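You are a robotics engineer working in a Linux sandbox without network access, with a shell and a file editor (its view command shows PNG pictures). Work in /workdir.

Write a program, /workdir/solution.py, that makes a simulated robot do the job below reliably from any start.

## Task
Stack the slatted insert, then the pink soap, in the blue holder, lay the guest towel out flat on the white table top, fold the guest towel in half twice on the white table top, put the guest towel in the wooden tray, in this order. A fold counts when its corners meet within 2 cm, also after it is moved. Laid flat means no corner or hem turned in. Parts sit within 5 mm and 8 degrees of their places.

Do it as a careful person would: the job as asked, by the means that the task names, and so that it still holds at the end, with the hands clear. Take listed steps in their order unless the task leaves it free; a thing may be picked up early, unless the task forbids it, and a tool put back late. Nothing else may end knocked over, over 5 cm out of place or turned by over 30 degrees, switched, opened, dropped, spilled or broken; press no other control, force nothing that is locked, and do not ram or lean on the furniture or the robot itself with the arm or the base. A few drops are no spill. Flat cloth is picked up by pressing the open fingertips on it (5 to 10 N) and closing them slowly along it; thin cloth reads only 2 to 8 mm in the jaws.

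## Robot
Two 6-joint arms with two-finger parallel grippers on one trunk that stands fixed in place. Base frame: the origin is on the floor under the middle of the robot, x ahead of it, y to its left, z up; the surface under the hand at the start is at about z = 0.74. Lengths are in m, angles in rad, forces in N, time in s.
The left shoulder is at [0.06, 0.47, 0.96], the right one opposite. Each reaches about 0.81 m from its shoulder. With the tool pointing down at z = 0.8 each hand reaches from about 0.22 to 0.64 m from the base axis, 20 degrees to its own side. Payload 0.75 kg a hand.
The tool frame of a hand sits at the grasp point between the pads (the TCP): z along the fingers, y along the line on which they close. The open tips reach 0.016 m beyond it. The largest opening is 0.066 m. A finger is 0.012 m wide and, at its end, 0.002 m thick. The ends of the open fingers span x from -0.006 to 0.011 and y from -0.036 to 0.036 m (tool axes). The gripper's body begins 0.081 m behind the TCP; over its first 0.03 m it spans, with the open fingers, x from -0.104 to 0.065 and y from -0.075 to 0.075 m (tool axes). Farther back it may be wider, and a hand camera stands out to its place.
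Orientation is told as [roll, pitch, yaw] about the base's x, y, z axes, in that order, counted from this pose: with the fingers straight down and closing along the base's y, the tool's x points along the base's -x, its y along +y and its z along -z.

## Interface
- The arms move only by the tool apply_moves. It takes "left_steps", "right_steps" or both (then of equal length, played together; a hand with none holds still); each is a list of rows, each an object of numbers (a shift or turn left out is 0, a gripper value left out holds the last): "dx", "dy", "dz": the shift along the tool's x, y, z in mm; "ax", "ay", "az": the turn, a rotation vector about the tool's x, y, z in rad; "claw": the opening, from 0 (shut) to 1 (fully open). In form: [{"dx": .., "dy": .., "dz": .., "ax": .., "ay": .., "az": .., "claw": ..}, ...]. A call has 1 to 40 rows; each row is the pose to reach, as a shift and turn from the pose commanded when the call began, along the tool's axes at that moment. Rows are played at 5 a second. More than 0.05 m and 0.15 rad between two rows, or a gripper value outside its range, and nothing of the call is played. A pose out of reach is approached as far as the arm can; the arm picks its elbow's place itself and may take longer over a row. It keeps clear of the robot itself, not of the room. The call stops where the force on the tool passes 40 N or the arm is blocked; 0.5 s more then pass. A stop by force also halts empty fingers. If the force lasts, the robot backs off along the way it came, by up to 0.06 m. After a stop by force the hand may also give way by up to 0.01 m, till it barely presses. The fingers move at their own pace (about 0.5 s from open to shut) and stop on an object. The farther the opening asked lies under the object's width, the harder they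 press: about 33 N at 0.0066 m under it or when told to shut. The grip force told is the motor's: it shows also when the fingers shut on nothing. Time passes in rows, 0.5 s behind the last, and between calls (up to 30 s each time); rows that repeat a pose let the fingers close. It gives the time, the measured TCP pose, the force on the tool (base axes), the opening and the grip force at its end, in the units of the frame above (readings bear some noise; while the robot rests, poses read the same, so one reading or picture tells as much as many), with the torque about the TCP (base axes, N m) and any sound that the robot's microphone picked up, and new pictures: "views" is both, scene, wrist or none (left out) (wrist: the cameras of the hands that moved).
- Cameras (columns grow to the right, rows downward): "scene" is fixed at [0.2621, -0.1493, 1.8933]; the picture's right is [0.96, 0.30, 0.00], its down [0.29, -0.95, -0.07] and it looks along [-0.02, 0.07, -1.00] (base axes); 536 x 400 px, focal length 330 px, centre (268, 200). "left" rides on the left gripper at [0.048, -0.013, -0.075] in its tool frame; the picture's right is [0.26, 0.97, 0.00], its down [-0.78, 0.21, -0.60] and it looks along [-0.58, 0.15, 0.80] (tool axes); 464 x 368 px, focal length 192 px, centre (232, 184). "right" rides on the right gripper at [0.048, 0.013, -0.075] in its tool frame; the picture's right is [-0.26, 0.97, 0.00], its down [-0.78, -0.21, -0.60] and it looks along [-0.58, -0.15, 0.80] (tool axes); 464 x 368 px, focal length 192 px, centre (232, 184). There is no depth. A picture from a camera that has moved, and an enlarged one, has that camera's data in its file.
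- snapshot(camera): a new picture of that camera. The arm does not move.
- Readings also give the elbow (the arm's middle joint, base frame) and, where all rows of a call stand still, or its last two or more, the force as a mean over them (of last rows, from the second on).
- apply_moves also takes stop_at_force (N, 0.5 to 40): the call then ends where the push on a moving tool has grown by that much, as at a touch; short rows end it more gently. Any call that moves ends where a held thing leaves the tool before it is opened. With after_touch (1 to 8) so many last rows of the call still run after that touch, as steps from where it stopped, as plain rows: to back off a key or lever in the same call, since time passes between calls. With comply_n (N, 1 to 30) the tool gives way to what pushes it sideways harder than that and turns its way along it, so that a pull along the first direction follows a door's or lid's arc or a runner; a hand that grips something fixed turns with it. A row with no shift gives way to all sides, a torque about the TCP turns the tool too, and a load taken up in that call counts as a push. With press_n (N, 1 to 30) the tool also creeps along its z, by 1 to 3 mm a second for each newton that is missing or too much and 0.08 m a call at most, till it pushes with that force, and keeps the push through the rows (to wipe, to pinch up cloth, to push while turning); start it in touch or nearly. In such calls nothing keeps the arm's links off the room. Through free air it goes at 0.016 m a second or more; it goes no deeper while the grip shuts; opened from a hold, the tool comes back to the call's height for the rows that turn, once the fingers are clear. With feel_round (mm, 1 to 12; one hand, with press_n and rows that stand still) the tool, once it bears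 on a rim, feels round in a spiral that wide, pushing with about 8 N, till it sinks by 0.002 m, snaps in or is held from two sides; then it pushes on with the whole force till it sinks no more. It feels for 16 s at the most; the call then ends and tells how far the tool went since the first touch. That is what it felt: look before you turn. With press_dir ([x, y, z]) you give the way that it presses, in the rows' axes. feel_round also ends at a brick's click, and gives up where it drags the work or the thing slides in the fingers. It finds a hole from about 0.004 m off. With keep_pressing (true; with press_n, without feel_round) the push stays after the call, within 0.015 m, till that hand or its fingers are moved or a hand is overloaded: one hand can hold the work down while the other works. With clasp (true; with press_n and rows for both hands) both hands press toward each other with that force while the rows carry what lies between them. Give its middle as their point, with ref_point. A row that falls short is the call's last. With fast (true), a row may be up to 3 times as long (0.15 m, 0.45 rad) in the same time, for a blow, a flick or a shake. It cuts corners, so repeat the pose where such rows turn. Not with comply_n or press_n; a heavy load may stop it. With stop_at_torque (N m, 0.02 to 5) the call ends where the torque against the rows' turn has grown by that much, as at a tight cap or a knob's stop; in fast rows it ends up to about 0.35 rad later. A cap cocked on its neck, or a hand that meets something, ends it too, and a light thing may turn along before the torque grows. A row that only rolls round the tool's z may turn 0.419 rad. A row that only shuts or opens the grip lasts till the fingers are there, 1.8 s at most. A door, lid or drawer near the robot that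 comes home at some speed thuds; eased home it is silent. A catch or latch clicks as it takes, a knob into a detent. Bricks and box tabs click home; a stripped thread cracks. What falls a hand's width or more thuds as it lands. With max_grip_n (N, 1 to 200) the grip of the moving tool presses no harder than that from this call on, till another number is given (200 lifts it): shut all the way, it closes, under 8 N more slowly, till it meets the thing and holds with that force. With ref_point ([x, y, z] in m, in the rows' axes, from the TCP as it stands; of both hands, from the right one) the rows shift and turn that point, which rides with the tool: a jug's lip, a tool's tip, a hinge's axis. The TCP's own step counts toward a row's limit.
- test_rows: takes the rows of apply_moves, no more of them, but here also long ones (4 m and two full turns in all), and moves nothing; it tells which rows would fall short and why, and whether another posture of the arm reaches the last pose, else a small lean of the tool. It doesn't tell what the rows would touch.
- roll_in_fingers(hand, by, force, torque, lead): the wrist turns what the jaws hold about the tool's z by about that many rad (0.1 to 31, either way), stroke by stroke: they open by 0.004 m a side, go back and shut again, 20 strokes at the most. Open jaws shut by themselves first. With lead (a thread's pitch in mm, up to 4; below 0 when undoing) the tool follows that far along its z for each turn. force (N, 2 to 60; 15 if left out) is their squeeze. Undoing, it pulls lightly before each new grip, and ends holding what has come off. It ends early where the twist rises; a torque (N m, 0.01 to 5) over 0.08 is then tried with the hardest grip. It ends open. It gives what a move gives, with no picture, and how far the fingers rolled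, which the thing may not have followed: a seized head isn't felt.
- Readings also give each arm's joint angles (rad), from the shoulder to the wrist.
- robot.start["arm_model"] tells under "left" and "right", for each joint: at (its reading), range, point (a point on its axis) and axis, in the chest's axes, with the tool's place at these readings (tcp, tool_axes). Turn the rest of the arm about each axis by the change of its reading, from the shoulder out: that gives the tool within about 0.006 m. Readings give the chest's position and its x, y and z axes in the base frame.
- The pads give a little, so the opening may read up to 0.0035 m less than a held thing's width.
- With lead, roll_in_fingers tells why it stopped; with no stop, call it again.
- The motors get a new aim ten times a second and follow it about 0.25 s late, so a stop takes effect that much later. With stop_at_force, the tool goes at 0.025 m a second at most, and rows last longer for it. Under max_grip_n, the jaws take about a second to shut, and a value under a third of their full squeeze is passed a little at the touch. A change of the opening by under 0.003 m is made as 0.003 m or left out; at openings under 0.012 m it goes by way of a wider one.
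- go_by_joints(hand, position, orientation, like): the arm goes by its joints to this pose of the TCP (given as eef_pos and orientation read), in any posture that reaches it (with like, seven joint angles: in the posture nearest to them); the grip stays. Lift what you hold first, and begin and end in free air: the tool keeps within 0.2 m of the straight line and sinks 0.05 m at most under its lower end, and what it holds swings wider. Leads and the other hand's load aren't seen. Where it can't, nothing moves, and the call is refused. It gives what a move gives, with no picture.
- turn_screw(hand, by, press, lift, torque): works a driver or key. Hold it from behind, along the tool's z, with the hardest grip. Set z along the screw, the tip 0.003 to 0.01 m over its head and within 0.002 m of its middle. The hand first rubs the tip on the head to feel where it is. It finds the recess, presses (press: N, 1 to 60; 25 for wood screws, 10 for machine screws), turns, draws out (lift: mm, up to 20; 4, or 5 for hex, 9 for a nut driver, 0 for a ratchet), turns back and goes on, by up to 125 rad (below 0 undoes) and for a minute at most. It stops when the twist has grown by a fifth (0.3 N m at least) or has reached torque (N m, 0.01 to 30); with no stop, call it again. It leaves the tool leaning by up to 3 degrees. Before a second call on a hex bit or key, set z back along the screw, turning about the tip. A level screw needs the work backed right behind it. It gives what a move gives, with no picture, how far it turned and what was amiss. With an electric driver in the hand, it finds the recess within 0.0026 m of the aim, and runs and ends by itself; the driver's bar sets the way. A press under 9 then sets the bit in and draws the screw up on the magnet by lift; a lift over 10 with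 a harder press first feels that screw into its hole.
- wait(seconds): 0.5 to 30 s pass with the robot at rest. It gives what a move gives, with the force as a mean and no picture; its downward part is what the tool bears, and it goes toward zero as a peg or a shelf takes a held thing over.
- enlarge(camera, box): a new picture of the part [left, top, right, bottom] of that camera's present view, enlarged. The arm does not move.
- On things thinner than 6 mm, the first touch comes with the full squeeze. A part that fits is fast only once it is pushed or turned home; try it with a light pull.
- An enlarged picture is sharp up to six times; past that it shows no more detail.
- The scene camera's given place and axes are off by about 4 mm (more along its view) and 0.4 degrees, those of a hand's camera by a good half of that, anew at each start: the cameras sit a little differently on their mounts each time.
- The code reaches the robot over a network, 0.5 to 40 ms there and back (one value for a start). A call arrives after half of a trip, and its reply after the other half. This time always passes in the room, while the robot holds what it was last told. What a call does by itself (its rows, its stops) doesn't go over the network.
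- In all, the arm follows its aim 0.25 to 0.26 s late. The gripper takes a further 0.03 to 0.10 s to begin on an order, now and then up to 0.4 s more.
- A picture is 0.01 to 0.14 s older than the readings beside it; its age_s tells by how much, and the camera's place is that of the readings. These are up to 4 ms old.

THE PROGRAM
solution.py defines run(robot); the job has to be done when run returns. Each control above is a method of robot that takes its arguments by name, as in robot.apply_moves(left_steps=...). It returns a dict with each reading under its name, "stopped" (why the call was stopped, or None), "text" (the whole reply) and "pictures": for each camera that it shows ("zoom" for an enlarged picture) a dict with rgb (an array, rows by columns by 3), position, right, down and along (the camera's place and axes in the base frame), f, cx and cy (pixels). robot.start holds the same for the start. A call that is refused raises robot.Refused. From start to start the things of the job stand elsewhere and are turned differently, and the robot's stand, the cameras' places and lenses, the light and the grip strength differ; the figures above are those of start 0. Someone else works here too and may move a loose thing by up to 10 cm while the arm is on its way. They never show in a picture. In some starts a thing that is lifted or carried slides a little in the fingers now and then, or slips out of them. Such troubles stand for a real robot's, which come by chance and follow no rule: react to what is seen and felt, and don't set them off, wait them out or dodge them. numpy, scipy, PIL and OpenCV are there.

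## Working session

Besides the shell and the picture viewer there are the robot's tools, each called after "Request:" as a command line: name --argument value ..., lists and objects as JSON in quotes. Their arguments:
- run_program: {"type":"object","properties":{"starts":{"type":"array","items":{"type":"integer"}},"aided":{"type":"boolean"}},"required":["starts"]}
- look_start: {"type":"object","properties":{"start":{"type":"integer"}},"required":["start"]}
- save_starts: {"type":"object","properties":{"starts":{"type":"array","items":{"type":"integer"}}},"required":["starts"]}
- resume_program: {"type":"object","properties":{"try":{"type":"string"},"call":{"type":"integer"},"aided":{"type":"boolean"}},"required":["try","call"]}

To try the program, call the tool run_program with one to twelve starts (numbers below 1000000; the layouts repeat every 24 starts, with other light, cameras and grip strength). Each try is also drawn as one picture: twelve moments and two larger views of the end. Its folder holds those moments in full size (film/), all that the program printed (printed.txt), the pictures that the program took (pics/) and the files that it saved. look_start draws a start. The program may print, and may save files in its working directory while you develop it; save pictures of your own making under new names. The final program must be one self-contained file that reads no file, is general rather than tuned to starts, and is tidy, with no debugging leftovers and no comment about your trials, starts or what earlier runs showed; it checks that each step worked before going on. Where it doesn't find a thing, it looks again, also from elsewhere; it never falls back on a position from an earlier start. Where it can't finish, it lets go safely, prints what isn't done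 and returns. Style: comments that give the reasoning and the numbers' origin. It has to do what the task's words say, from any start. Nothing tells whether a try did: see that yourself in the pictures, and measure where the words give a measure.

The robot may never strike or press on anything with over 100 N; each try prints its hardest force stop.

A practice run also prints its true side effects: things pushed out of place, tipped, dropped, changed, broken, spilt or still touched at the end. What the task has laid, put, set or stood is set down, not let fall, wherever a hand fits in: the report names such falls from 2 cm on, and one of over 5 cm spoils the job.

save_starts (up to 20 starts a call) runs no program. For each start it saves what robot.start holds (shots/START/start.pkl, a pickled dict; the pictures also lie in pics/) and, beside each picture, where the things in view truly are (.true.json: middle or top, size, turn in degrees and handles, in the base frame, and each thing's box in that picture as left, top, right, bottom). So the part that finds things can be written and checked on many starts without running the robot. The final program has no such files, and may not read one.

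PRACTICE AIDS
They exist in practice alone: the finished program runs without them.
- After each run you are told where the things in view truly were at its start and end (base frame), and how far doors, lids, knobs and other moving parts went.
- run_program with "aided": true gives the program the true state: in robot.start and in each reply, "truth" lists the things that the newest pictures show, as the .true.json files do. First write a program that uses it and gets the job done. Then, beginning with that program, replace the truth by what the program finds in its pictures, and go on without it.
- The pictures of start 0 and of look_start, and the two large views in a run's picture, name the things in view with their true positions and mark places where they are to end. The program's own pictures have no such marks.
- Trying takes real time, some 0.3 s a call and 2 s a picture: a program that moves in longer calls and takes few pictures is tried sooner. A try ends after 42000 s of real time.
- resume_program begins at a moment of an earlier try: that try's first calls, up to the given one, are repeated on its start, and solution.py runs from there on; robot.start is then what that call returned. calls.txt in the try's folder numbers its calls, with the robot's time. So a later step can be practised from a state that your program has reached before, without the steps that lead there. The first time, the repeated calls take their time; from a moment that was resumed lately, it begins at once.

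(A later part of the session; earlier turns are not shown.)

```bash
cd /workdir/dev; sed -n 1,400p parts/5_towel.py
```

```text
# ------------------------------------------------------------------ the towel

Tip = namedtuple('Tip', 'xy inward angle')
HALF_SPAN = 0.185  # of the hands on a long side: taut enough to hang flat, and too slack to draw a ridge in the hem
CORNER_DEPTH = 0.015  # a pinch nearer to the corner loses it, a deeper one leaves a kink
RETRIES = (0.0, 0.005, -0.003, 0.010)  # added to a pinch's depth after so many misses, as the same pinch would miss again
# The holds on the end of the once folded towel: how far in from the end and from the side, how far turned inward, how far
# leaning forward, and how far rolled. The left hand closes across the two free corners, which binds them into one cone.
# The crease is too stiff to buckle, so the right hand closes along it and beside it, with its near finger on the table.
# Any deeper, its pleat would leave a flap too long to spring open.
Hold = namedtuple('Hold', 'ahead inward toe lean roll')
END_HOLDS = {LEFT: Hold(0.022, 0.020, 0.7, 0.4, 0.0), RIGHT: Hold(0.016, 0.035, 1.55, 0.68, -0.13)}
MEETING = 0.019  # the task's 2 cm between corners, less the error of measuring
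# How the four layers, lowest first, shift along and across the towel on the way to the tray; with the slicing nip and without.
CARRY_SHIFTS = {slicing: np.array([(-0.002, lag), (0, 0), (0.0015, -0.003), (-0.001, 0)]) for slicing, lag in ((True, 0.004), (False, 0.009))}


def tips(outline):
    """The corners of an outline that are sharper than 115 degrees, judged over twelve points to either side."""
    back, ahead = np.roll(outline, 12, 0) - outline, np.roll(outline, -12, 0) - outline
    angles = np.arctan2(cross(ahead, back), np.sum(ahead * back, 1)) % (2 * np.pi)
    sharpest = np.min([np.roll(angles, k) for k in range(-12, 13)], 0)
    return [Tip(outline[k], heading(ahead[k]) + angles[k] / 2, angles[k])
            for k in np.flatnonzero((angles == sharpest) & (angles < 2.0))]


def hem_contrast(cloth, a, b):
    """How clearly an edge shows along the middle of the way from a to about b, where it shows least."""
    share, normal = np.linspace(0.3, 0.7, 30)[:, None], across(heading(b - a))
    bows, skews = (g.reshape(-1, 1, 1) for g in np.meshgrid(np.linspace(-0.012, 0.012, 9), np.linspace(-0.03, 0.03, 21)))
    lines = a + share * (b - a) + (4 * share * (1 - share) * bows + share * skews) * normal
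    light = [cloth.view.sample(cloth.view.light, lines + normal * side, cloth.z) for side in (-0.003, 0, 0.003)]
    return np.nan_to_num(np.ptp(np.reshape(light, (3, -1, 6, 5)).mean(3), axis=0)).min(1).max()


def lies_flat(cloth):
    """Whether the outline is the whole rectangle: full in area, with no side short and no corner missing."""
    corners = quadrangle(cloth.outline)
    sides = np.linalg.norm(np.roll(corners, -1, 0) - corners, axis=1)
    missing = cKDTree(cloth.outline).query(corners)[0]
    log('  sides', mm(sides), mm(missing))  #D
    return (area(cloth.outline) > 0.96 * TOWEL_LENGTH * TOWEL_WIDTH and missing.max() < 0.010 and
            np.all(sides > np.tile([TOWEL_LENGTH - 0.018, TOWEL_WIDTH - 0.008], 2)))


def lies_folded(cloth, folds):
    """Whether the outline has the size of so many clean folds. Corners that miss each other add
    half of the miss to the size across the crease, and all of it to the size along the crease."""
    spot, length, width = bounding_box(cloth.outline)
    u, v = ((cloth.outline - spot[:2]) @ np.array([along(spot[2]), across(spot[2])]).T).T
    ends = [np.ptp(v[abs(u - side * (length / 2 - 0.025)) < 0.006]) for side in (-1, 1)]
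    log('  size', folds, mm([length, width]), mm(ends), area(cloth.outline) / length / width)  #D
    if folds == 1 and not all(0.120 < end < 0.150 for end in ends):
        return False
    least, most = {1: ((0.385, 0.125), (0.420, 0.160)), 2: ((0.180, 0.125), (0.215, 0.158))}[folds]
    return least[0] < length < most[0] and least[1] < width < most[1] and area(cloth.outline) > 0.85 * length * width


def prongs(view, corner):
    """Seen from the side, each layer of a folded corner ends in an upright edge, 4 mm tall like the cloth.
    Gives the direction across the line of sight, and the reach in that direction and the height of each such edge."""
    out, pitch = across(heading(corner - view.origin[:2])), 0.00025
    steps = np.arange(-0.04, 0.04, pitch)
    reach, height = np.meshgrid(steps, TABLE_Z + 0.015 + steps)
    mask = view.sample(view.mask('towel'), corner + reach[..., None] * out, height[..., None]) > 0.5
    profile = np.where(mask, reach, -1).max(1)
    upright = (abs(np.roll(profile, 2) - np.roll(profile, -2)) < 3.5 * pitch) & (profile > max(profile.max() - 0.026, -0.04))
    rows = np.flatnonzero(upright)
    edges = [run for run in np.split(rows, np.flatnonzero(np.diff(rows) > 1) + 1) if len(run) * pitch > 0.001]
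    layers = [part for run in edges for part in np.array_split(run, int(len(run) * pitch / 0.004 + 0.8))]
    return out, [(profile[part].mean(), steps[part].mean()) for part in layers]


def triangulated(sights):
    """Where the four corners lie against each other, from the prongs of those three sights that agree best; None if none do."""
    best = 0.0015, None
    for three in combinations([sight for sight in sights if len(sight[1]) < 7], 3):
        outs = np.array([out for out, _ in three])
        for choice in product(*(combinations(seen, 4) for _, seen in three)):
            reach, height = np.moveaxis(choice - np.mean(choice, 1, keepdims=True), 2, 0)
            places = np.linalg.pinv(outs) @ reach
            misfit = abs(outs @ places - reach).max() * 2 + np.ptp(height, axis=0).max() / 4
            if misfit < best[0]:
                best = misfit, places.T
    log('  prongs', [len(s[1]) for s in sights], best[0] * 1000, best[1] is not None and mm(best[1][1:] - best[1][0]))  #D
    return best[1]


def spread_of(corners):
    return max(dist(a, b) for a, b in combinations(corners, 2))


def nipping_pose(xy, z, way, gap):
    """Pointing along a way as flatly as the gripper's body allows, one finger over the other, with the lower tip at that place."""
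    half, lean = gap / 2 + 0.002, 0.9
    return pose(xy + along(way) * half * np.cos(lean), z + half * np.sin(lean), way - np.pi / 2, along(way) * lean)


class Towel:
    """Spreads, folds and stows the towel. It is worked with its long sides along y, where both hands reach it."""

    def __init__(self, arms, eyes):
        self.arms, self.eyes = arms, eyes
        self.find_tray()
        self.near = max(0.255, eyes.near_edge + 0.012)  # nearer than that, the grippers would meet the robot's platform
        self.stack = None  # where the holder stands
        self.last_held = None
        self.folds = self.misses = self.lays = 0
        self.slicing = True  # which of the two nips is used for the way to the tray
        self.approved, self.expected = False, None  # whether the corners were seen to meet; how they should lie in the tray
        # The towel's stiffness decides where a fold lands, so these three aims are corrected by each fold that misses.
        self.overlap = 0.010  # of the first fold's upper layer at the right end
        self.half_length = 0.195  # of the second fold's lower half: half of the towel, less what the bend takes up
        self.leftward = 0.0  # of the second fold's upper half
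        self.facing = 0.0  # about where the folded towel points, with its first crease on the right
        log('zone', self.middle, self.near, eyes.left_edge)  #D

    def find_tray(self):
        """Looks where the tray stands now, and marks out the room to work in beside it."""
        self.tray = self.eyes.find(['tray'], ['tray'])['tray']
        beside_tray = shell('tray', self.tray, 0)[:, 1].max() + 0.03
        self.middle = max(beside_tray + TOWEL_LENGTH / 2, 0.0)  # y of the flat towel
        self.lane = max(beside_tray + TOWEL_WIDTH / 4 + 0.01, 0.0)  # y of the strip, once it is turned along x

    def needs(self, holder, slack=0.0):
        """Whether a holder at that spot would be in the way: of the turned strip, of the
        fingers round the flat towel, or of the towel drawn to the left."""
        x, y, _ = shell('holder', holder, 0).min(0) + slack
        return x < (0.71 if y < self.lane + 0.10 else self.near + 0.33 if y < self.middle + 0.26 else 0.52)

    def sight_tray(self):
        """Ties the right hand to the map by the tray, from two sides, as cloth is too vague for a first tie."""
        self.find_tray()
        near_end = self.tray[:2] - along(wrap(self.tray[2], np.pi)) * 0.09
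        for yaw in (0.0, 1.6):
            self.eyes.hover(RIGHT, pose(near_end, 0, yaw), 'tray', self.tray, height=0.13)
        return True

    def leaning_forward(self, hand, p):
        """The pose, leaning as far as the reach asks in the one way that keeps the fingertips level; or None."""
        leaned = (p + np.r_[0, 0, 0, 0, along(p[3]) * lean] for lean in np.arange(0, 0.7, 0.05))
        return next((q for q in leaned if reachable(hand, shifted(q, *-self.arms.bias[hand][6:]))), None)

    def pinching_pose(self, hand, tip, either_way=False):
        """Front towards the cloth, closing across the corner; where the reach asks for it, the hand turns away from its
        shoulder by up to 0.8 rad. None if that is not enough. Turned right about, it leaves a twist in the corner."""
        xy = tip.xy + along(tip.inward) * (CORNER_DEPTH + RETRIES[self.misses % 4])
        out = azimuth(hand, xy)
        if xy[0] < 0.25 or dist(xy, self.stack) < 0.09:
            return None
        fronts = (tip.inward, tip.inward + np.pi) if either_way else (tip.inward,)
        poses = (self.leaning_forward(hand, pose(xy, TABLE_Z, yaw)) for front in fronts
                 for yaw in out + np.linspace(np.clip(wrap(front - out), -2.7, 2.7), 0, 20) if abs(wrap(yaw - front)) < 0.8)
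        return next((p for p in poses if p is not None and not self.on_rim(p)), None)

    def on_rim(self, p):
        """Whether an open fingertip would come down within 12 mm of the tray's rim."""
        fingers = p[:2] - self.tray[:2] + np.outer([-0.03, 0, 0.03], across(p[3]))
        outside = abs(fingers @ np.array([along(self.tray[2]), across(self.tray[2])]).T) - np.array(SHAPES['tray'][:2]) / 2
        return outside.max(1).max() > -0.018 and outside.max(1).min() < 0.012

    def approach(self, cloth, poses, gap, apart=0.0):
        """Ties the hands to the cloth from above: a camera that leans far sees the edge too glancingly."""
        arms = self.arms
        over = {h: pose(p[:2] - p[4:] * 0.03 + [0, apart * SIDE[h]], p[2] + 0.06, p[3], p[4:] * [0.45, 0.2]) for h, p in poses.items()}
        arms.move({h: [at_height(p, max(min(arms.aim[h][2], 0.90), 0.83)), p] for h, p in over.items()}, gap=gap)
        for h, p in poses.items():
            self.eyes.tie_to_cloth(h, cloth, p)

    def pinch(self, cloth, poses, layers=1):
        """Presses the open fingertips down, closes them, and makes sure that they hold cloth. A second
        layer comes along only with the full opening and a press that keeps it from sliding under the first."""
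        arms, (gap, force, apart) = self.arms, (0.059, 6.0, 0.0) if layers == 1 else (OPEN, 10.0, 0.04)
        self.approach(cloth, poses, gap, apart)
        arms.move({h: shifted(p, dz=0.03) for h, p in poses.items()}, step=0.015)
        arms.move({h: shifted(p, dz=0.007 + 0.011 * np.linalg.norm(p[4:])) for h, p in poses.items()}, step=0.005)
        arms.bear(poses, force)
        log('  pinch', *[(h[0], mm(p), mm(arms.where(h) - p)[:3], arms.reply[h + '_contact_force'][2]) for h, p in poses.items()])  #D
        arms.jaws(poses, 0.0)
        arms.move({h: shifted(arms.aim[h], dz=0.02 * layers) for h in poses}, step=0.01)
        log('  gaps', mm([arms.gap(h) * 10 for h in poses]))  #D
        if layers == 2: self.eyes.view(LEFT); log('NOTE', 'g' + '/'.join(str(mm(arms.gap(h) * 10)) for h in poses) + 'z%d' % mm(np.sort(corners()[..., -1].ravel())[-2:][0]))  #D
        self.misses += 1
        if any(arms.gap(h) < 0.0025 * layers - 0.001 for h in poses):  # each layer reads 2.5 mm or more
            raise Setback('the pinch did not take the cloth')
        self.misses = 0

    def abreast(self, path, toe, half=HALF_SPAN):
        """Takes both hands side by side through some (x, z), their fronts turned inward by toe."""
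        self.arms.move({h: [pose([x, self.middle + half * SIDE[h]], z, -toe * SIDE[h]) for x, z in path] for h in HANDS})

    def release(self, hands=HANDS):
        arms, hands = self.arms, sorted(self.arms.holding & set(hands))
        self.last_held = np.mean([arms.aim[h][:2] for h in hands], 0)
        arms.move({h: at_height(arms.aim[h], min(arms.aim[h][2], 0.775)) for h in hands}, step=0.01)
        arms.jaws(hands, 0.04)
        arms.move({h: shifted(arms.aim[h], dz=0.04) for h in hands}, step=0.01)

    def join_in(self, hand, choose):
        """While one hand holds on, the other pinches the tip that choose finds in a new picture. False if there is none."""
        for _ in range(3):
            self.arms.park([hand])
            cloth = self.eyes.cloth(TABLE_Z + LAYER)
            check_cloth(cloth)  #D
            tip = cloth and choose(cloth)
            p = tip and self.pinching_pose(hand, tip, either_way=True)
            if p is None:
                break
            with suppress(Setback):
                self.pinch(cloth, {hand: p})
                return True
            self.arms.jaws([hand], OPEN)
        return False

    def take_diagonal(self, cloth, inside):
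        """Hangs the towel from a tip and draws it along the table. What trails last is a true corner, and if it lies
        a diagonal away (0.48, less the pinch and some slack), so is the held tip: then the right hand takes it too."""
        arms, middle = self.arms, cloth.outline.mean(0) if inside is None else inside
        away_from = middle if self.last_held is None else self.last_held
        found = sorted(tips(cloth.outline), key=lambda tip: -dist(tip.xy, away_from)) if inside is None else []
        choices = ((h, self.pinching_pose(h, tip)) for h in HANDS for tip in found + [Tip(middle, azimuth(h, middle), 0)])
        hand, p = next(((h, p) for h, p in choices if p is not None), (None, None))
        if hand is None:
            raise Setback('the towel is out of reach')
        self.last_held = p[:2]
        self.pinch(cloth, {hand: p})
        if hand == RIGHT:  # it can only bring the towel over to the left hand
            arms.move({RIGHT: [pose((p[:2] + [0.42, -0.2]) / 2, 1.1, (p[3] + 1.2) / 2), pose([0.34, 0.0], 1.25, 1.2), pose([0.36, 0.16], 0.79, 1.2)]})
            return False
        path = [(0.34, 0.10, 1.25), (0.32, -0.11, 1.25), (0.32, -0.11, 1.22), (0.35, 0.12, 1.06), (0.39, 0.44, 0.80)]
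        arms.move({LEFT: [pose((p[:2] + middle) / 2, 1.05, (p[3] - np.pi / 2) / 2)] + [pose(q, q[2], -np.pi / 2) for q in path]})

        def tail(drawn):
            tip = min(tips(drawn.outline), key=lambda t: t.xy[1], default=None)
            log('  span', tip and (mm(dist(tip.xy, arms.aim[LEFT])), mm(tip.xy), mm(tip.angle)))  #D
            return tip if tip and dist(tip.xy, arms.aim[LEFT]) > 0.44 else None

        return self.join_in(RIGHT, tail)

    def top_peak(self, cloth, hands):
        """Of the two corners that show when the diagonal is laid out, the one on the upper flap, and the hand nearer to it.
        Its long hem shows all the way to the other hand; lifting the lower flap instead would drape the upper one over it."""
        best = 0.065, None, None  # the weave alone gives up to 0.055
        for hand in hands:
            partner = self.arms.aim[OTHER[hand]][:2]
            for tip in tips(cloth.outline):
                if abs(dist(tip.xy, partner) - TOWEL_LENGTH + 0.02) < 0.025 and abs(tip.xy[0] - partner[0]) > 0.13:
                    contrast = hem_contrast(cloth, tip.xy, partner)
                    log('  peak', hand, mm(tip.xy), mm(dist(tip.xy, partner)), mm(tip.angle), contrast, self.pinching_pose(hand, tip) is not None)  #D
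                    if contrast > best[0] and tip.angle < 1.9:
                        best = contrast, hand, tip
        return best[1:]

    def take_long_side(self):
        """Goes from a hold on the diagonal to one on a long side. The lays start with a nearly level stretch
        that brushes the hanging corners back; laying the other way brings the other flap to the top."""
        inward = [(0.45, 1.08), (0.56, 1.06), (0.56, 0.97), (0.51, 0.915), (0.39, 0.895), (0.265, 0.775)]
        outward = [(0.33, 1.08), (0.26, 1.06), (0.26, 0.97), (0.30, 0.915), (0.39, 0.90), (0.52, 0.775)]
        for k, path in enumerate((inward, outward) * 2):
            self.abreast([(x + self.near - 0.255, z) for x, z in path], np.pi / 2, half=0.222)
            cloth = self.eyes.cloth(TABLE_Z + LAYER)
            check_cloth(cloth)  #D
            hand, tip = self.top_peak(cloth, HANDS) if cloth else (None, None)
            if tip and self.pinching_pose(hand, tip, either_way=k > 0) is not None:
                self.release([hand])
                return self.join_in(hand, lambda laid: self.top_peak(laid, [hand])[1])
        return False

    def lay_out(self, inward):
        """Hangs the towel from the long side that the hands hold, and draws it onto the table behind them."""
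        path = [(0.18, 0.95), (0.29, 1.04), (0.29, 1.04), (0.29, 0.99), (0.16, 0.94), (0.02, 0.77), (0.01, 0.752)]
        if inward:
            self.abreast([(self.near + x, z) for x, z in path], np.pi / 4)
        else:
            self.abreast([(self.near + 0.28 - x, z) for x, z in path], 3 * np.pi / 4)

    def side_to_lay_from(self, cloth):
        """For a towel that is nearly open: pinching poses for a long side with two clean corners, and whether it is the near
        one. What was just held is the likelier to be curled, so the other is preferred; but if the towel lies too narrow,
        the other's hem is the likelier to be tucked under, and then the same side is given a second try."""
        choices, middle = [], cloth.outline.mean(0)
        full_width = bounding_box(cloth.outline)[2] > TOWEL_WIDTH - 0.008
        for a, b in combinations(sorted(tips(cloth.outline), key=lambda tip: -tip.xy[1]), 2):
            centre = (a.xy + b.xy) / 2
            if abs(dist(a.xy, b.xy) - TOWEL_LENGTH + 0.008) < 0.018 and dist(centre, middle) > 0.08 and a.xy[1] - b.xy[1] > 0.25:
                poses = {LEFT: self.pinching_pose(LEFT, a), RIGHT: self.pinching_pose(RIGHT, b)}
                log('  pair', mm(a.xy), mm(b.xy), mm(dist(a.xy, b.xy)), a.angle, b.angle, [p is not None for p in poses.values()])  #D
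                if all(p is not None for p in poses.values()):
                    fresh = self.last_held is None or dist(centre, self.last_held) > 0.1
                    choices.append((fresh == (full_width or self.lays % 2 == 1), poses, centre[0] < middle[0]))
        return max(choices, key=lambda choice: choice[0], default=(0, None, None))[1:]

    def spread(self, cloth, inside=None):
        poses, near = self.side_to_lay_from(cloth) if area(cloth.outline) > 0.72 * TOWEL_LENGTH * TOWEL_WIDTH else (None, None)
        self.lays = self.lays + 1 if poses and self.lays < 5 else 0  # what five lays leave turned in, only a fresh start undoes
        if self.lays:
            self.pinch(cloth, poses)
            self.lay_out(inward=near)
        elif self.take_diagonal(cloth, inside) and self.take_long_side():
            self.lay_out(inward=True)
        self.release()

    def far_corners(self, cloth):
        _, _, right, left = quadrangle(cloth.outline)
        back = heading(right - left) - np.pi / 2
        poses = {h: self.pinching_pose(h, Tip(xy, back + SIDE[h] * np.pi / 4, 0)) for h, xy in zip(HANDS, (left, right))}
        return poses if all(p is not None for p in poses.values()) else None

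    def corner_ahead(self, hand):
        """The corner of the lower layer, which a hand's camera sees just beyond the corner that the hand holds."""
        view, aim = self.eyes.view(hand), self.arms.aim[hand]
        edge = np.vstack(view.contours('towel') + [np.zeros((0, 2))])
        seen = view.ground(edge, TABLE_Z + LAYER) - aim[:2]
        seen = seen[(seen[:, 0] > 0.005) & (np.linalg.norm(seen, axis=1) < 0.2)]
        if len(seen) < 20:
            raise Setback('the lower layer does not show')
        return aim[:2] + seen[np.argmax(seen @ [1, SIDE[hand]])]

    def fold_lengthwise(self, cloth, poses):
        """Lifts the far side, lays the lower half down as it hangs, and doubles back over it. A side that is
        simply turned over rolls its hem and springs out by 4 cm; this way the hem stays flat."""
        arms, toe, half = self.arms, 1.9, HALF_SPAN + 0.007  # any slacker, the strip comes out bowed
        self.pinch(cloth, poses)
        path = [(0.225, 0.82), (0.17, 1.03), (0.30, 1.03), (0.30, 1.03), (0.29, 1.0), (0.26, 0.985), (0.15, 0.98), (0.10, 0.93), (0.08, 0.90)]
        self.abreast([(self.near + x, z) for x, z in path], toe, half)
        # The upper layer will be the inner one of the second fold and have 2 cm to spare at the left end, so it is laid
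        # short there. At the right end it is laid 1 cm over, which the lower layer makes up when it is drawn to the tray.
        allowance = {LEFT: (0.0, -0.017), RIGHT: (self.overlap, -0.017)}
        for stages in ([(-0.118, 0.89), (-0.108, 0.85), (-0.07, 0.82), (-0.05, 0.80)], [(-0.025, 0.775), (-0.005, 0.756)]):
            lower = {h: self.corner_ahead(h) for h in HANDS}
            log('  lower', mm(list(lower.values())), mm(corners())); _S['z'] = corners()[..., -1]  #D
            middle = (lower[LEFT][1] + lower[RIGHT][1]) / 2
            goals = {h: shifted(pose([lower[h][0], middle + half * SIDE[h]], 0, -toe * SIDE[h]), *allowance[h]) for h in HANDS}
            arms.move({h: [shifted(goals[h], x, 0, z) for x, z in stages] for h in HANDS}, step=0.015)
        self.release()
        self.folds, self.facing = 1, -np.pi / 2

    def wheel(self, cloth, goal):
        """Slides and turns the strip under 3 N from the fingertips of both hands. They stand evenly about its
        middle, or it would bend, and draw a little apart; it turns first and nears the tray last."""
        arms, spot = self.arms, self.spot_of(cloth)
        span = 0.12 - 0.8 * goal[1]  # the wider the straighter, but this is as far ahead as the right hand gets
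        back = max(spot[0] + span * np.cos(spot[2]) - goal[0] - span, 0)

        def on_strip(hand, done, z):
            s, side = spot + (goal - spot) * [done, done ** 2, done], SIDE[hand]
            lean = 0.3 if hand == LEFT else 0.8 + s[2] / 3
            return pose(s[:2] - along(s[2]) * (back + side * (span + 0.006 * done)), z, s[2] + 0.8 - 0.6 * side, along(-0.9 * side) * lean)

        self.approach(cloth, {h: on_strip(h, 0, TABLE_Z + 0.010) for h in HANDS}, 0.012)
        arms.move({h: on_strip(h, 0, TABLE_Z + 0.018) for h in HANDS}, step=0.008)
        arms.bear(HANDS, 3.0)
        self.facing = (spot[2] + goal[2]) / 2  # near enough, wherever the move may stop
        arms.move({h: [on_strip(h, k / 6, arms.aim[h][2]) for k in range(1, 7)] for h in HANDS}, step=0.01, force=3.0)
        arms.move({h: shifted(arms.aim[h], dz=0.05) for h in HANDS}, step=0.015)

    def far_end(self, z):
        """The strip's far left corner and its heading. The hems are wavy, so the heading is taken from the crease."""
        drawn = self.eyes.cloth(z)
        check_cloth(drawn)  #D
        if drawn is None:
            raise Setback('the strip does not show')
        outline = drawn.outline[drawn.own & (drawn.outline[:, 0] > drawn.outline[:, 0].max() - 0.15)]
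        if len(outline) < 120 or not 0.46 < outline[:, 0].max() < 0.57:
            raise Setback('the strip has not come along')
        crease = outline[(outline[:, 1] < outline[:, 1].min() + 0.03) & (outline[:, 0] < outline[:, 0].max() - 0.02)]
        way = wrap(heading(fit_line(crease)[1]), np.pi) if len(crease) > 20 else 0.0
        u, v = outline @ along(way), outline @ across(way)
        u, v = u[u > u.max() - 0.04], v[u > u.max() - 0.04]
        return along(way) * np.median(u[np.argsort(abs(v - v.max() + 0.04))[:25]]) + across(way) * v.max(), way

    def lower_half(self, corner, way, z):
        """The length from the fold to the strip's far end, which may have slid ahead; None if the fold is hidden."""
        view = self.eyes.view('scene', corner - along(way) * 0.1 - across(way) * 0.07, 0.15)
        edge = np.vstack(view.contours('towel') + [np.zeros((0, 2))])
        seen = view.ground(edge, z) - corner
        u = seen[view.own(edge) & (abs(seen @ across(way) + 0.045) < 0.03)] @ along(way)
        fold, end = u[u < -0.17], u[u > -0.008]
        log('  half', len(fold), len(end), len(fold) and mm(np.median(fold)), len(end) and mm(np.median(end)), mm(self.arms.aim[LEFT][0] - corner[0]))  #D
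        return (np.median(end) if len(end) > 5 else 0.0) - np.median(fold) if len(fold) > 5 else None

    def fold_across(self, cloth):
        """Lifts the strip's near end by both corners, draws it back till the hands reach the far end too,
        and turns it over like a page, the hands rolling along with the cloth."""
        arms, (near_left, near_right, far_right, far_left) = self.arms, quadrangle(cloth.outline)
        end, way = {LEFT: near_left, RIGHT: near_right}, heading(far_left + far_right - near_left - near_right)
        deeper = RETRIES[self.misses % 4] / 2

        def at(hand, ahead, z, turned=0.0, wider=0.0):
            hold, side = END_HOLDS[hand], SIDE[hand]
            xy, yaw = end[hand] + along(way) * ahead + across(way) * side * (wider - hold.inward), way - side * hold.toe
            p = rolled(pose(xy, z, yaw, along(yaw) * hold.lean), hold.roll + 0.85 * turned)
            return p - [0, 0, 0, 0, 0, (0.1 + 0.2 * side) * turned]  # fingers that point inward let the corners fall outward

        self.pinch(cloth, {h: at(h, END_HOLDS[h].ahead + deeper, TABLE_Z + 0.003) for h in HANDS}, layers=2)
        arms.move({h: [at(h, 0.02, 0.87), at(h, 0.24 - near_left[0], 0.915, 0.1)] for h in HANDS}, step=0.02)
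        corner, way = self.far_end(cloth.z)
        log('  end', mm(corner), way, mm([arms.gap(h) * 10 for h in HANDS]))  #D
        # The right hand leads by 8 mm; else the left one would pull alone, and turn the lower half.
        goal = corner + across(way) * self.leftward
```

```bash
cd /workdir/dev; sed -n '401,$p' parts/5_towel.py; cat parts/6_main.py parts/9_debug.py
```

```text
        end = {LEFT: goal + across(way) * 0.005, RIGHT: goal + along(way) * 0.008 - across(way) * (dist(near_left, near_right) + 0.002)}
        path = [(-0.21, 0.895, 0.5), (-0.14, 0.85, 0.85), (-0.09, 0.785, 1.0)]
        # Let go, the end springs 5 to 8 cm ahead of the hands, so it is the fold's place that tells where it
        # will land. The fold rolls on by about half of the hands' way, and they go on till it is at the middle.
        for _ in range(8):
            arms.move({h: [at(h, *stage) for stage in path] for h in HANDS}, step=0.02)
            ahead, length = path[-1][0], self.lower_half(corner, way, cloth.z)
            further = min(-0.06 if length is None else ahead + 1.1 * (length - self.half_length), -0.04)
            if further < ahead + 0.002:
                break
            path = [(further, 0.785, 1.0)]
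        arms.jaws(HANDS, 0.04)
        self.folds, self.facing = 2, 0.0
        arms.move({h: [at(h, ahead + 0.045, 0.80, 0.8, 0.01), at(h, 0, 0.85, 0.5, 0.03)] for h in HANDS}, step=0.012)

    def shove(self, hand, cloth, goal):
        """Slides and turns the folded towel under 3 N from the open fingertips; its layers cling together and keep their places."""
        arms, spot = self.arms, self.spot_of(cloth)
        turn = wrap(goal[2] - spot[2])
        yaw = azimuth(hand, spot) - turn / 2
        self.approach(cloth, {hand: pose(spot, TABLE_Z + 0.02, yaw)}, OPEN)
        arms.move({hand: pose(spot, TABLE_Z + 0.028, yaw)}, step=0.006)
        arms.bear([hand], 3.0)
        arms.move({hand: pose(goal, arms.aim[hand][2], yaw + turn)}, step=0.008, force=3.0)
        self.facing = goal[2]
        arms.move({hand: shifted(arms.aim[hand], dz=0.05)}, step=0.015)

    def spot_of(self, cloth):
        """The folded towel's middle, and its heading towards the end where the four corners are to meet."""
        spot = bounding_box(cloth.outline)[0]
        return np.r_[spot[:2], self.facing + wrap(spot[2] - self.facing, np.pi)]

    def free_corner(self, cloth):
        """Where the four corners of the twice folded towel are to meet, and its axes."""
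        spot, (_, length, width) = self.spot_of(cloth), bounding_box(cloth.outline)
        axes = np.array([along(spot[2]), across(spot[2])])
        return spot[:2] + np.array([length, width]) / 2 @ axes, axes

    def approve(self, cloth):
        """Measures the four corners, from low pictures taken on an arc round them, and starts over
        unless they meet now and will still meet after the shift that the way to the tray brings."""
        arms, spot, (corner, axes), sights = self.arms, self.spot_of(cloth), self.free_corner(cloth), []
        arc = [pose(corner - along(yaw) * 0.25, TABLE_Z + 0.009, yaw, along(yaw) * lean) for yaw, lean in np.linspace((-1.2, 0.3), (-0.55, 0.15), 4)]
        home = np.array([0.395, self.lane, 0.0])
        if abs(spot[2]) > 0.25 or spot[0] < 0.375 or dist(spot, home) > (0.015 if dist(arc[0], self.stack) < 0.125 else 0.08):
            self.shove(LEFT if spot[1] > 0 else RIGHT, cloth, home)
            return
        arms.move({LEFT: at_height(arc[0], 0.87)}, gap=OPEN)
        for p in arc:
            arms.move({LEFT: p}, step=0.015)
            self.eyes.view(LEFT)
            view = self.eyes.view(LEFT, corner, 0.045)
            sights.append(prongs(view, corner))
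            with open('low.pkl', 'ab') as o: _pk.dump((_S['n'], view.origin, view.axes, view.white, corner, spot[2], corners()), o)  #D
        found = triangulated(sights)
        if found is None:  # mostly the lowest corner lies so far in that the others hide it
            miss = np.array([-0.010, 0.0, 0.0])
        else:
            bottom, second, *upper = self.expected = found @ axes.T + CARRY_SHIFTS[self.slicing]
            self.approved = max(spread_of(found), spread_of(self.expected)) < MEETING - 0.001
            miss = np.r_[bottom[1] - second[1], np.mean(upper, 0) - [(bottom[0] + second[0]) / 2, second[1]]]
        log('NOTE', 'M?' if found is None else 'M%d/%d' % (mm(spread_of(found)), mm(spread_of(self.expected))))  #D
        # Most of a miss is chance, so only a quarter of it is made up for.
        self.overlap = np.clip(self.overlap + miss[0] / 4, 0.0, 0.018)
        self.half_length = np.clip(self.half_length + miss[1] / 8, 0.190, 0.201)
        self.leftward = np.clip(self.leftward - miss[2] / 4, -0.012, 0.012)
        log('  aims', mm([self.overlap, self.half_length, self.leftward]))  #D
        if not self.approved:
            arms.park()
            self.start_over(cloth)

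    def spread_in_tray(self, cloth):
        """How far the corners lie apart in the tray, whose rim hides them from the side. A picture from right above shows
        those that stick out; the others are placed against the foremost one as they were measured on the table."""
        corner, axes = self.free_corner(cloth)
        yaw, z = azimuth(RIGHT, corner) + 2.4, TABLE_Z + 0.018  # with the camera on the far side of the fingers
        self.arms.move({RIGHT: pose(corner + along(yaw) * 0.048, 0.85, yaw)}, gap=OPEN)
        self.eyes.view(RIGHT)
        view = self.eyes.view(RIGHT, corner, 0.06)
        with open('top.pkl', 'ab') as o: _pk.dump((_S['n'], view.origin, view.axes, view.white, corner, axes, corners(), self.expected), o)  #D
        found = [tip.xy for contour in view.contours('towel')[:1] for tip in tips(resampled(anticlockwise(view.ground(contour, z)), 0.0003))]
        found = np.array([xy for xy in found if dist(xy, corner) < 0.045 and view.sample(view.hidden.astype(float), xy[None], z) == 0])
        if not len(found):
            raise Setback('the corners do not show')
        placed = [c - c[np.argmax(c @ [1, 0.25])] for c in (found @ axes.T, self.expected)]
        log('  top', mm(placed[0]), mm(placed[1])); log('NOTE', 'T%d' % mm(spread_of(np.vstack(placed))))  #D
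        return spread_of(np.vstack(placed))

    def start_over(self, cloth):
        """Gives up folds that do not count. A pinch at a corner would lift all layers as they are, so the
        towel is taken by the face of its top layer, some centimetres inside the free corner."""
        spot, ahead = self.spot_of(cloth), 0.06 if self.folds == 2 else -0.14
        self.folds, self.approved = 0, False
        log('NOTE', 'REDO')  #D
        self.spread(cloth, spot[:2] + along(spot[2]) * ahead + across(spot[2]) * 0.025)

    def nip(self, cloth, crease, end):
        """Works the lower finger under the two creases and brings the upper one down on them. Pushed straight in, the
        finger rolls the bottom layer back by 5 to 20 mm. Slicing in along the crease, it does so by 2 to 6 mm only,
        unless the towel is very limp. Where it has not got under both creases, it goes deeper."""
        arms, gap, way = self.arms, 0.05, end + np.pi / 2
        path = [(-0.09, 0.004), (-0.045, 0.010), (0.0, 0.012)] if self.slicing else [(0.0, 0.016)]

        def at(ahead, depth, z, opening=gap):
            return nipping_pose(crease + along(end) * ahead + along(way) * depth, z, way, opening)

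        before = at(path[0][0], -0.02, TABLE_Z + 0.005)
        arms.move({RIGHT: pose(before, 0.92, before[3], before[4:] / 3)})
        self.approach(cloth, {RIGHT: before}, gap)
        arms.move({RIGHT: shifted(before, dz=0.025)}, step=0.015)
        arms.move({RIGHT: before}, step=0.006)
        arms.settle(RIGHT)
        arms.bear([RIGHT], 0.5)
        table = TABLE_Z + 0.005 + arms.aim[RIGHT][2] - before[2]
        for stops in (path, [(0.0, 0.022)], [(0.0, 0.030)]):
            for stop in stops:
                arms.creep(RIGHT, at(*stop, table + 0.0015 * self.slicing), gap)
            for opening in (0.038, 0.026, 0.016):  # by stages, so that the lower tip stays where it is
                arms.move({RIGHT: at(*stops[-1], table + 0.0025, opening)}, step=0.003, gap=opening)
            arms.jaws([RIGHT], 0.0)
            log('  nip', 'sd'[not self.slicing] + '%.1f' % (arms.gap(RIGHT) * 1000))  #D
            if arms.gap(RIGHT) > 0.0075:  # one crease reads 5 mm, both read 9 to 11
                return
        raise Setback('the jaws did not take all layers')

    def carry(self, cloth):
        """Draws the towel by its creased long side low over the tray's rim; lifted clear, it would sag and bunch."""
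        arms, (spot, _, width) = self.arms, bounding_box(cloth.outline)
        end, ahead = self.spot_of(cloth)[2], 0.015  # the open end drags more, so the grip is that much nearer to it
        self.approved = False  # a nip that fails may shift the layers
        self.nip(cloth, spot[:2] - across(end) * width / 2 + along(end) * ahead, end)
        arms.move({RIGHT: at_height(arms.aim[RIGHT], 0.805)}, step=0.015)
        self.tray = self.eyes.survey('scene', ['tray']).get('tray', self.tray)  # it may have been moved meanwhile
        axis = wrap(self.tray[2], np.pi)

        def over_tray(leftward, z, lean=0.9):
            return pose(self.tray[:2] + along(axis) * ahead + across(axis) * leftward, z, axis, across(axis) * lean)

        arms.move({RIGHT: over_tray(0.17, 0.805)}, step=0.015)
        log('  nip', arms.gap(RIGHT) * 1000)  #D
        if arms.gap(RIGHT) < 0.0055:
            raise Setback('the towel has slipped')
        arms.move({RIGHT: [over_tray(-0.03, 0.80), over_tray(-0.053, 0.775, 0.7)]}, step=0.012)
        arms.jaws([RIGHT], 0.03)
        arms.move({RIGHT: [over_tray(-0.08, 0.80, 0.7), over_tray(-0.10, 0.88, 0.4)]}, step=0.015)

    def step(self):
        """Takes the next step that the towel's look calls for. True once it is seen to lie folded in the tray."""
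        cloth = self.eyes.find_cloth(TABLE_Z + LAYER * (1 + self.folds))
        flat = lies_flat(cloth)
        rel(self.folds)  #D
        if self.folds and not lies_folded(cloth, self.folds):
            self.start_over(cloth)
            return False
        if self.folds == 2:
            return self.stow(cloth)
        poses = flat and self.far_corners(cloth)
        spot, goal = self.spot_of(cloth), np.array([0.485, self.lane, 0.0])
        if self.folds == 1 and -0.012 < spot[0] - goal[0] and np.all(abs(spot - goal) < [0.04, 0.025, 0.12]):
            self.fold_across(cloth)
        elif self.folds == 1:
            self.wheel(cloth, goal)
        elif poses:
            self.fold_lengthwise(cloth, poses)
        else:
            self.spread(cloth)
        return False

    def stow(self, cloth):
        self.find_tray()
        spot, axis = self.spot_of(cloth), wrap(self.tray[2], np.pi)
        extent = abs((cloth.outline - self.tray[:2]) @ np.array([along(axis), across(axis)]).T).max(0)
        log('  extent', mm(extent), mm(wrap(spot[2] - axis, np.pi)))  #D
        if np.all(extent < np.array(SHAPES['tray'][:2]) / 2 - 0.006):  # inside its 6 mm walls
            spread = self.spread_in_tray(cloth)
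            if spread < MEETING:
                return True
            self.slicing ^= bool(spread > 0.024)  # so much comes from the nip, and this towel may take the other one better
            self.start_over(cloth)
            return False
        # Both hands reach the start of the carry, and the flat-lying gripper, 15 cm long, fits between towel and tray.
        start = np.r_[0.40, max(0.04, self.tray[1] + (0.34 + (0.40 - self.tray[0]) * np.sin(axis)) / np.cos(axis)), axis / 2]
        beside = (spot - self.tray)[:2] @ across(axis)
        if abs(beside) < 0.07:
            self.shove(RIGHT, cloth, np.r_[self.tray[:2], axis])
        elif not self.approved:
            self.approve(cloth)
        elif abs(wrap(spot[2] - start[2])) > 0.3 or spot[1] > start[1] + 0.03 or beside < 0.31:
            self.shove(LEFT if spot[1] > 0 else RIGHT, cloth, start)
        else:
            self.carry(cloth)
        return False
# ------------------------------------------------------------------ the job

def persist(arms, step, tries):
    """Repeats a step till it sees its work done."""
    for _ in range(tries):
        try:
            if step():
                return True
        except (Setback, arms.robot.Refused) as setback:
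            log('SETBACK', setback)  #D
            arms.let_go()
    return False


def work(arms):
    """Does the stages in their order, and gives the names of those that are not done."""
    eyes = Eyes(arms)
    towel = Towel(arms, eyes)
    stack = Stack(arms, eyes, towel)
    _S.update(arms=arms, objs=[eyes, towel, stack])  #D
    stages = [('the insert in the holder', lambda: stack.seat('insert'), 20),
              ('the soap on the insert', lambda: stack.seat('soap'), 20),
              ('sighting the tray', towel.sight_tray, 4),
              ('the towel laid out, folded twice and in the tray', towel.step, 90)]
    undone = [name for name, *_ in dropwhile(lambda stage: persist(arms, *stage[1:]), stages)]
    report()  #D
    if not undone and not persist(arms, lambda: stack.seat('soap', 0.004) and stack.bring_home(), 15):  # the push may shift it
        undone.append('the soap still in its place')
    report()  #D
    return undone if persist(arms, stack.bring_home, 4) else undone + ['the holder back where it stood']


def run(robot):
    robot = spy(robot)  #D
    arms = Arms(robot)
    try:
        undone = work(arms)
    except (Setback, robot.Refused) as setback:
        undone = [f'the job ({setback})']
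    arms.let_go()
    print('Not done: ' + '; '.join(undone) if undone else 'Done.')
import pickle as _pk
np.set_printoptions(precision=3, suppress=True, linewidth=200)
_T, _S = {}, {'t': 0, 'n': 0}
_N = {'holder': 'soap holder', 'insert': 'slatted insert', 'soap': 'guest soap', 'tray': 'wooden tray'}
def mm(v): return (np.asarray(v) * 1000).round().astype(int).tolist()
def log(*a):
    with open('log.txt', 'a') as f: print('%d/%.0f' % (_S['n'], _S['t']), *[round(float(x), 3) if isinstance(x, float) else x for x in a], file=f)
class spy:
    def __init__(s, r): s.r = r; s.start = r.start; s.Refused = r.Refused
    def __getattr__(s, k):
        def f(**a):
            z = getattr(s.r, k)(**a); _S['n'] += 1; _S['t'] = z.get('time_s', _S['t']); _T.update({t['name']: t for t in z.get('truth') or []})
            for c, p in (z.get('pictures') or {}).items():
                q = {k: v for k, v in p.items() if k != 'rgb'}; q['png'] = cv2.imencode('.jpg', np.asarray(p['rgb'])[..., ::-1], [1, 95])[1]; q['truth'] = z.get('truth')
                with open('pics.pkl', 'ab') as o: _pk.dump((_S['n'], a.get('camera', c), c == 'zoom', q), o)
            a_ = _S.get('arms')
            if a_ and k == 'snapshot':
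                with open('state.pkl', 'ab') as o: _pk.dump((_S['n'], {k: v for k, v in vars(a_).items() if k not in ('robot', 'reply')}, [{k: v for k, v in vars(x).items() if k not in ('robot', 'arms', 'eyes', 'towel', 'whole', 'grid')} for x in _S.get('objs', [])]), o)
            return z
        return f
def true(n):
    t = _T.get(_N[n]); return None if t is None else np.r_[t['centre'][:2], np.radians(t['yaw']) + (np.pi / 2 if n == 'tray' else 0)]
def check(camera, best):
    log('survey', camera, *['%s %s %.2f%s' % (n[0], mm(s), sc, '' if true(n) is None else ' e%s' % mm(np.r_[s[:2] - true(n)[:2], wrap(s[2] - true(n)[2], np.pi)])) for n, (s, sc) in best.items()])
def report():
    if true('holder') is not None:
        print('t%.0f' % _S['t'], *['%s %s z%.3f' % (n, mm(mismatch(true(n), true('holder'))), _T[_N[n]]['centre'][2]) for n in ('insert', 'soap') if true(n) is not None])
def check_cloth(c):
    t = _T.get('guest towel')
    if c: log('cloth', area(c.outline) / TOWEL_LENGTH / TOWEL_WIDTH, mm(bounding_box(c.outline)[0]), mm(bounding_box(c.outline)[1:]), *([] if t is None else ['TRUE', t.get('lies_open'), mm(t['own_corners'])]))
def revive(robot, run=None, call=None):
    robot = spy(robot); arms = Arms(robot); p = Arms.park; Arms.park = lambda *a, **k: None
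    eyes = Eyes(arms); Arms.park = p; towel = Towel.__new__(Towel); towel.arms, towel.eyes = arms, eyes; stack = Stack(arms, eyes, towel)
    if run:
        with open(f'/workdir/runs/{run}/state.pkl', 'rb') as f:
            while True:
                n, a, objs = _pk.load(f)
                if n in (call - 1, call): break
        vars(arms).update(a)
        for x, o in zip((eyes, towel, stack), objs): vars(x).update(o)
        _S['n'] += call
    _S.update(arms=arms, objs=[eyes, towel, stack]); return arms, eyes, towel, stack
def corners(): return np.array(_T['guest towel']['own_corners']) if 'guest towel' in _T else np.zeros(1)
def variant(V):
    import os
    f = '/workdir/dev/counter'; n = int(open(f).read()) if os.path.exists(f) else 0
    open(f, 'w').write(str(n + 1)); return V[n % len(V)]
def rel(tag=''):
    c = corners()
    if c.ndim < 2 or tag == 0 or (tag == 1 and np.ptp(c[:, 0]) > .2): return
    if tag == 1:
        c = np.c_[c, _S.get('z', c[:, 2])][np.argsort(c[:, 1])]; r, l = (p[np.argsort(p[:, 3])][:, :3] for p in (c[:2], c[2:])); log('  FOLD1 right', mm(r[1] - r[0]), 'left', mm(l[1] - l[0])); return
    c = c[np.argsort(c[:, 2])]
    log('  REL', tag, mm(c[0]), mm(c[1:] - c[0]), 'max', mm(max(dist(a, b) for a, b in combinations(c, 2))))
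def peek(eyes, h, tag):
    eyes.view(h); eyes.view('scene', eyes.arms.aim[h], .2); log('  peek', tag, mm(eyes.arms.where(h)), mm(eyes.arms.where(h) - eyes.arms.aim[h]), mm(corners()))
def which(robot, points):
    h = next((t for t in robot.start.get('truth') or [] if t['name'] == 'white table top'), None); t = robot.start['time_s']
    def when(p): return next(float(re.findall(r'[\d.]+', l)[1]) for l in open(f'/workdir/runs/{p[0]}/calls.txt') if re.findall(r'\d+', l)[:1] == [str(p[1])])
    import re
    return min(points, key=lambda p: abs(when(p) - t))
def widths(c):
    s, l, w = bounding_box(c.outline); d = (c.outline - s[:2]) @ np.array([along(s[2] % np.pi), across(s[2] % np.pi)]).T
    log('  widths', mm([np.ptp(d[abs(d[:, 0] - k * (l / 2 - .022)) < .006, 1]) for k in (-1, -.8, -.4, 0, .4, .8, 1)]), mm(l))
```

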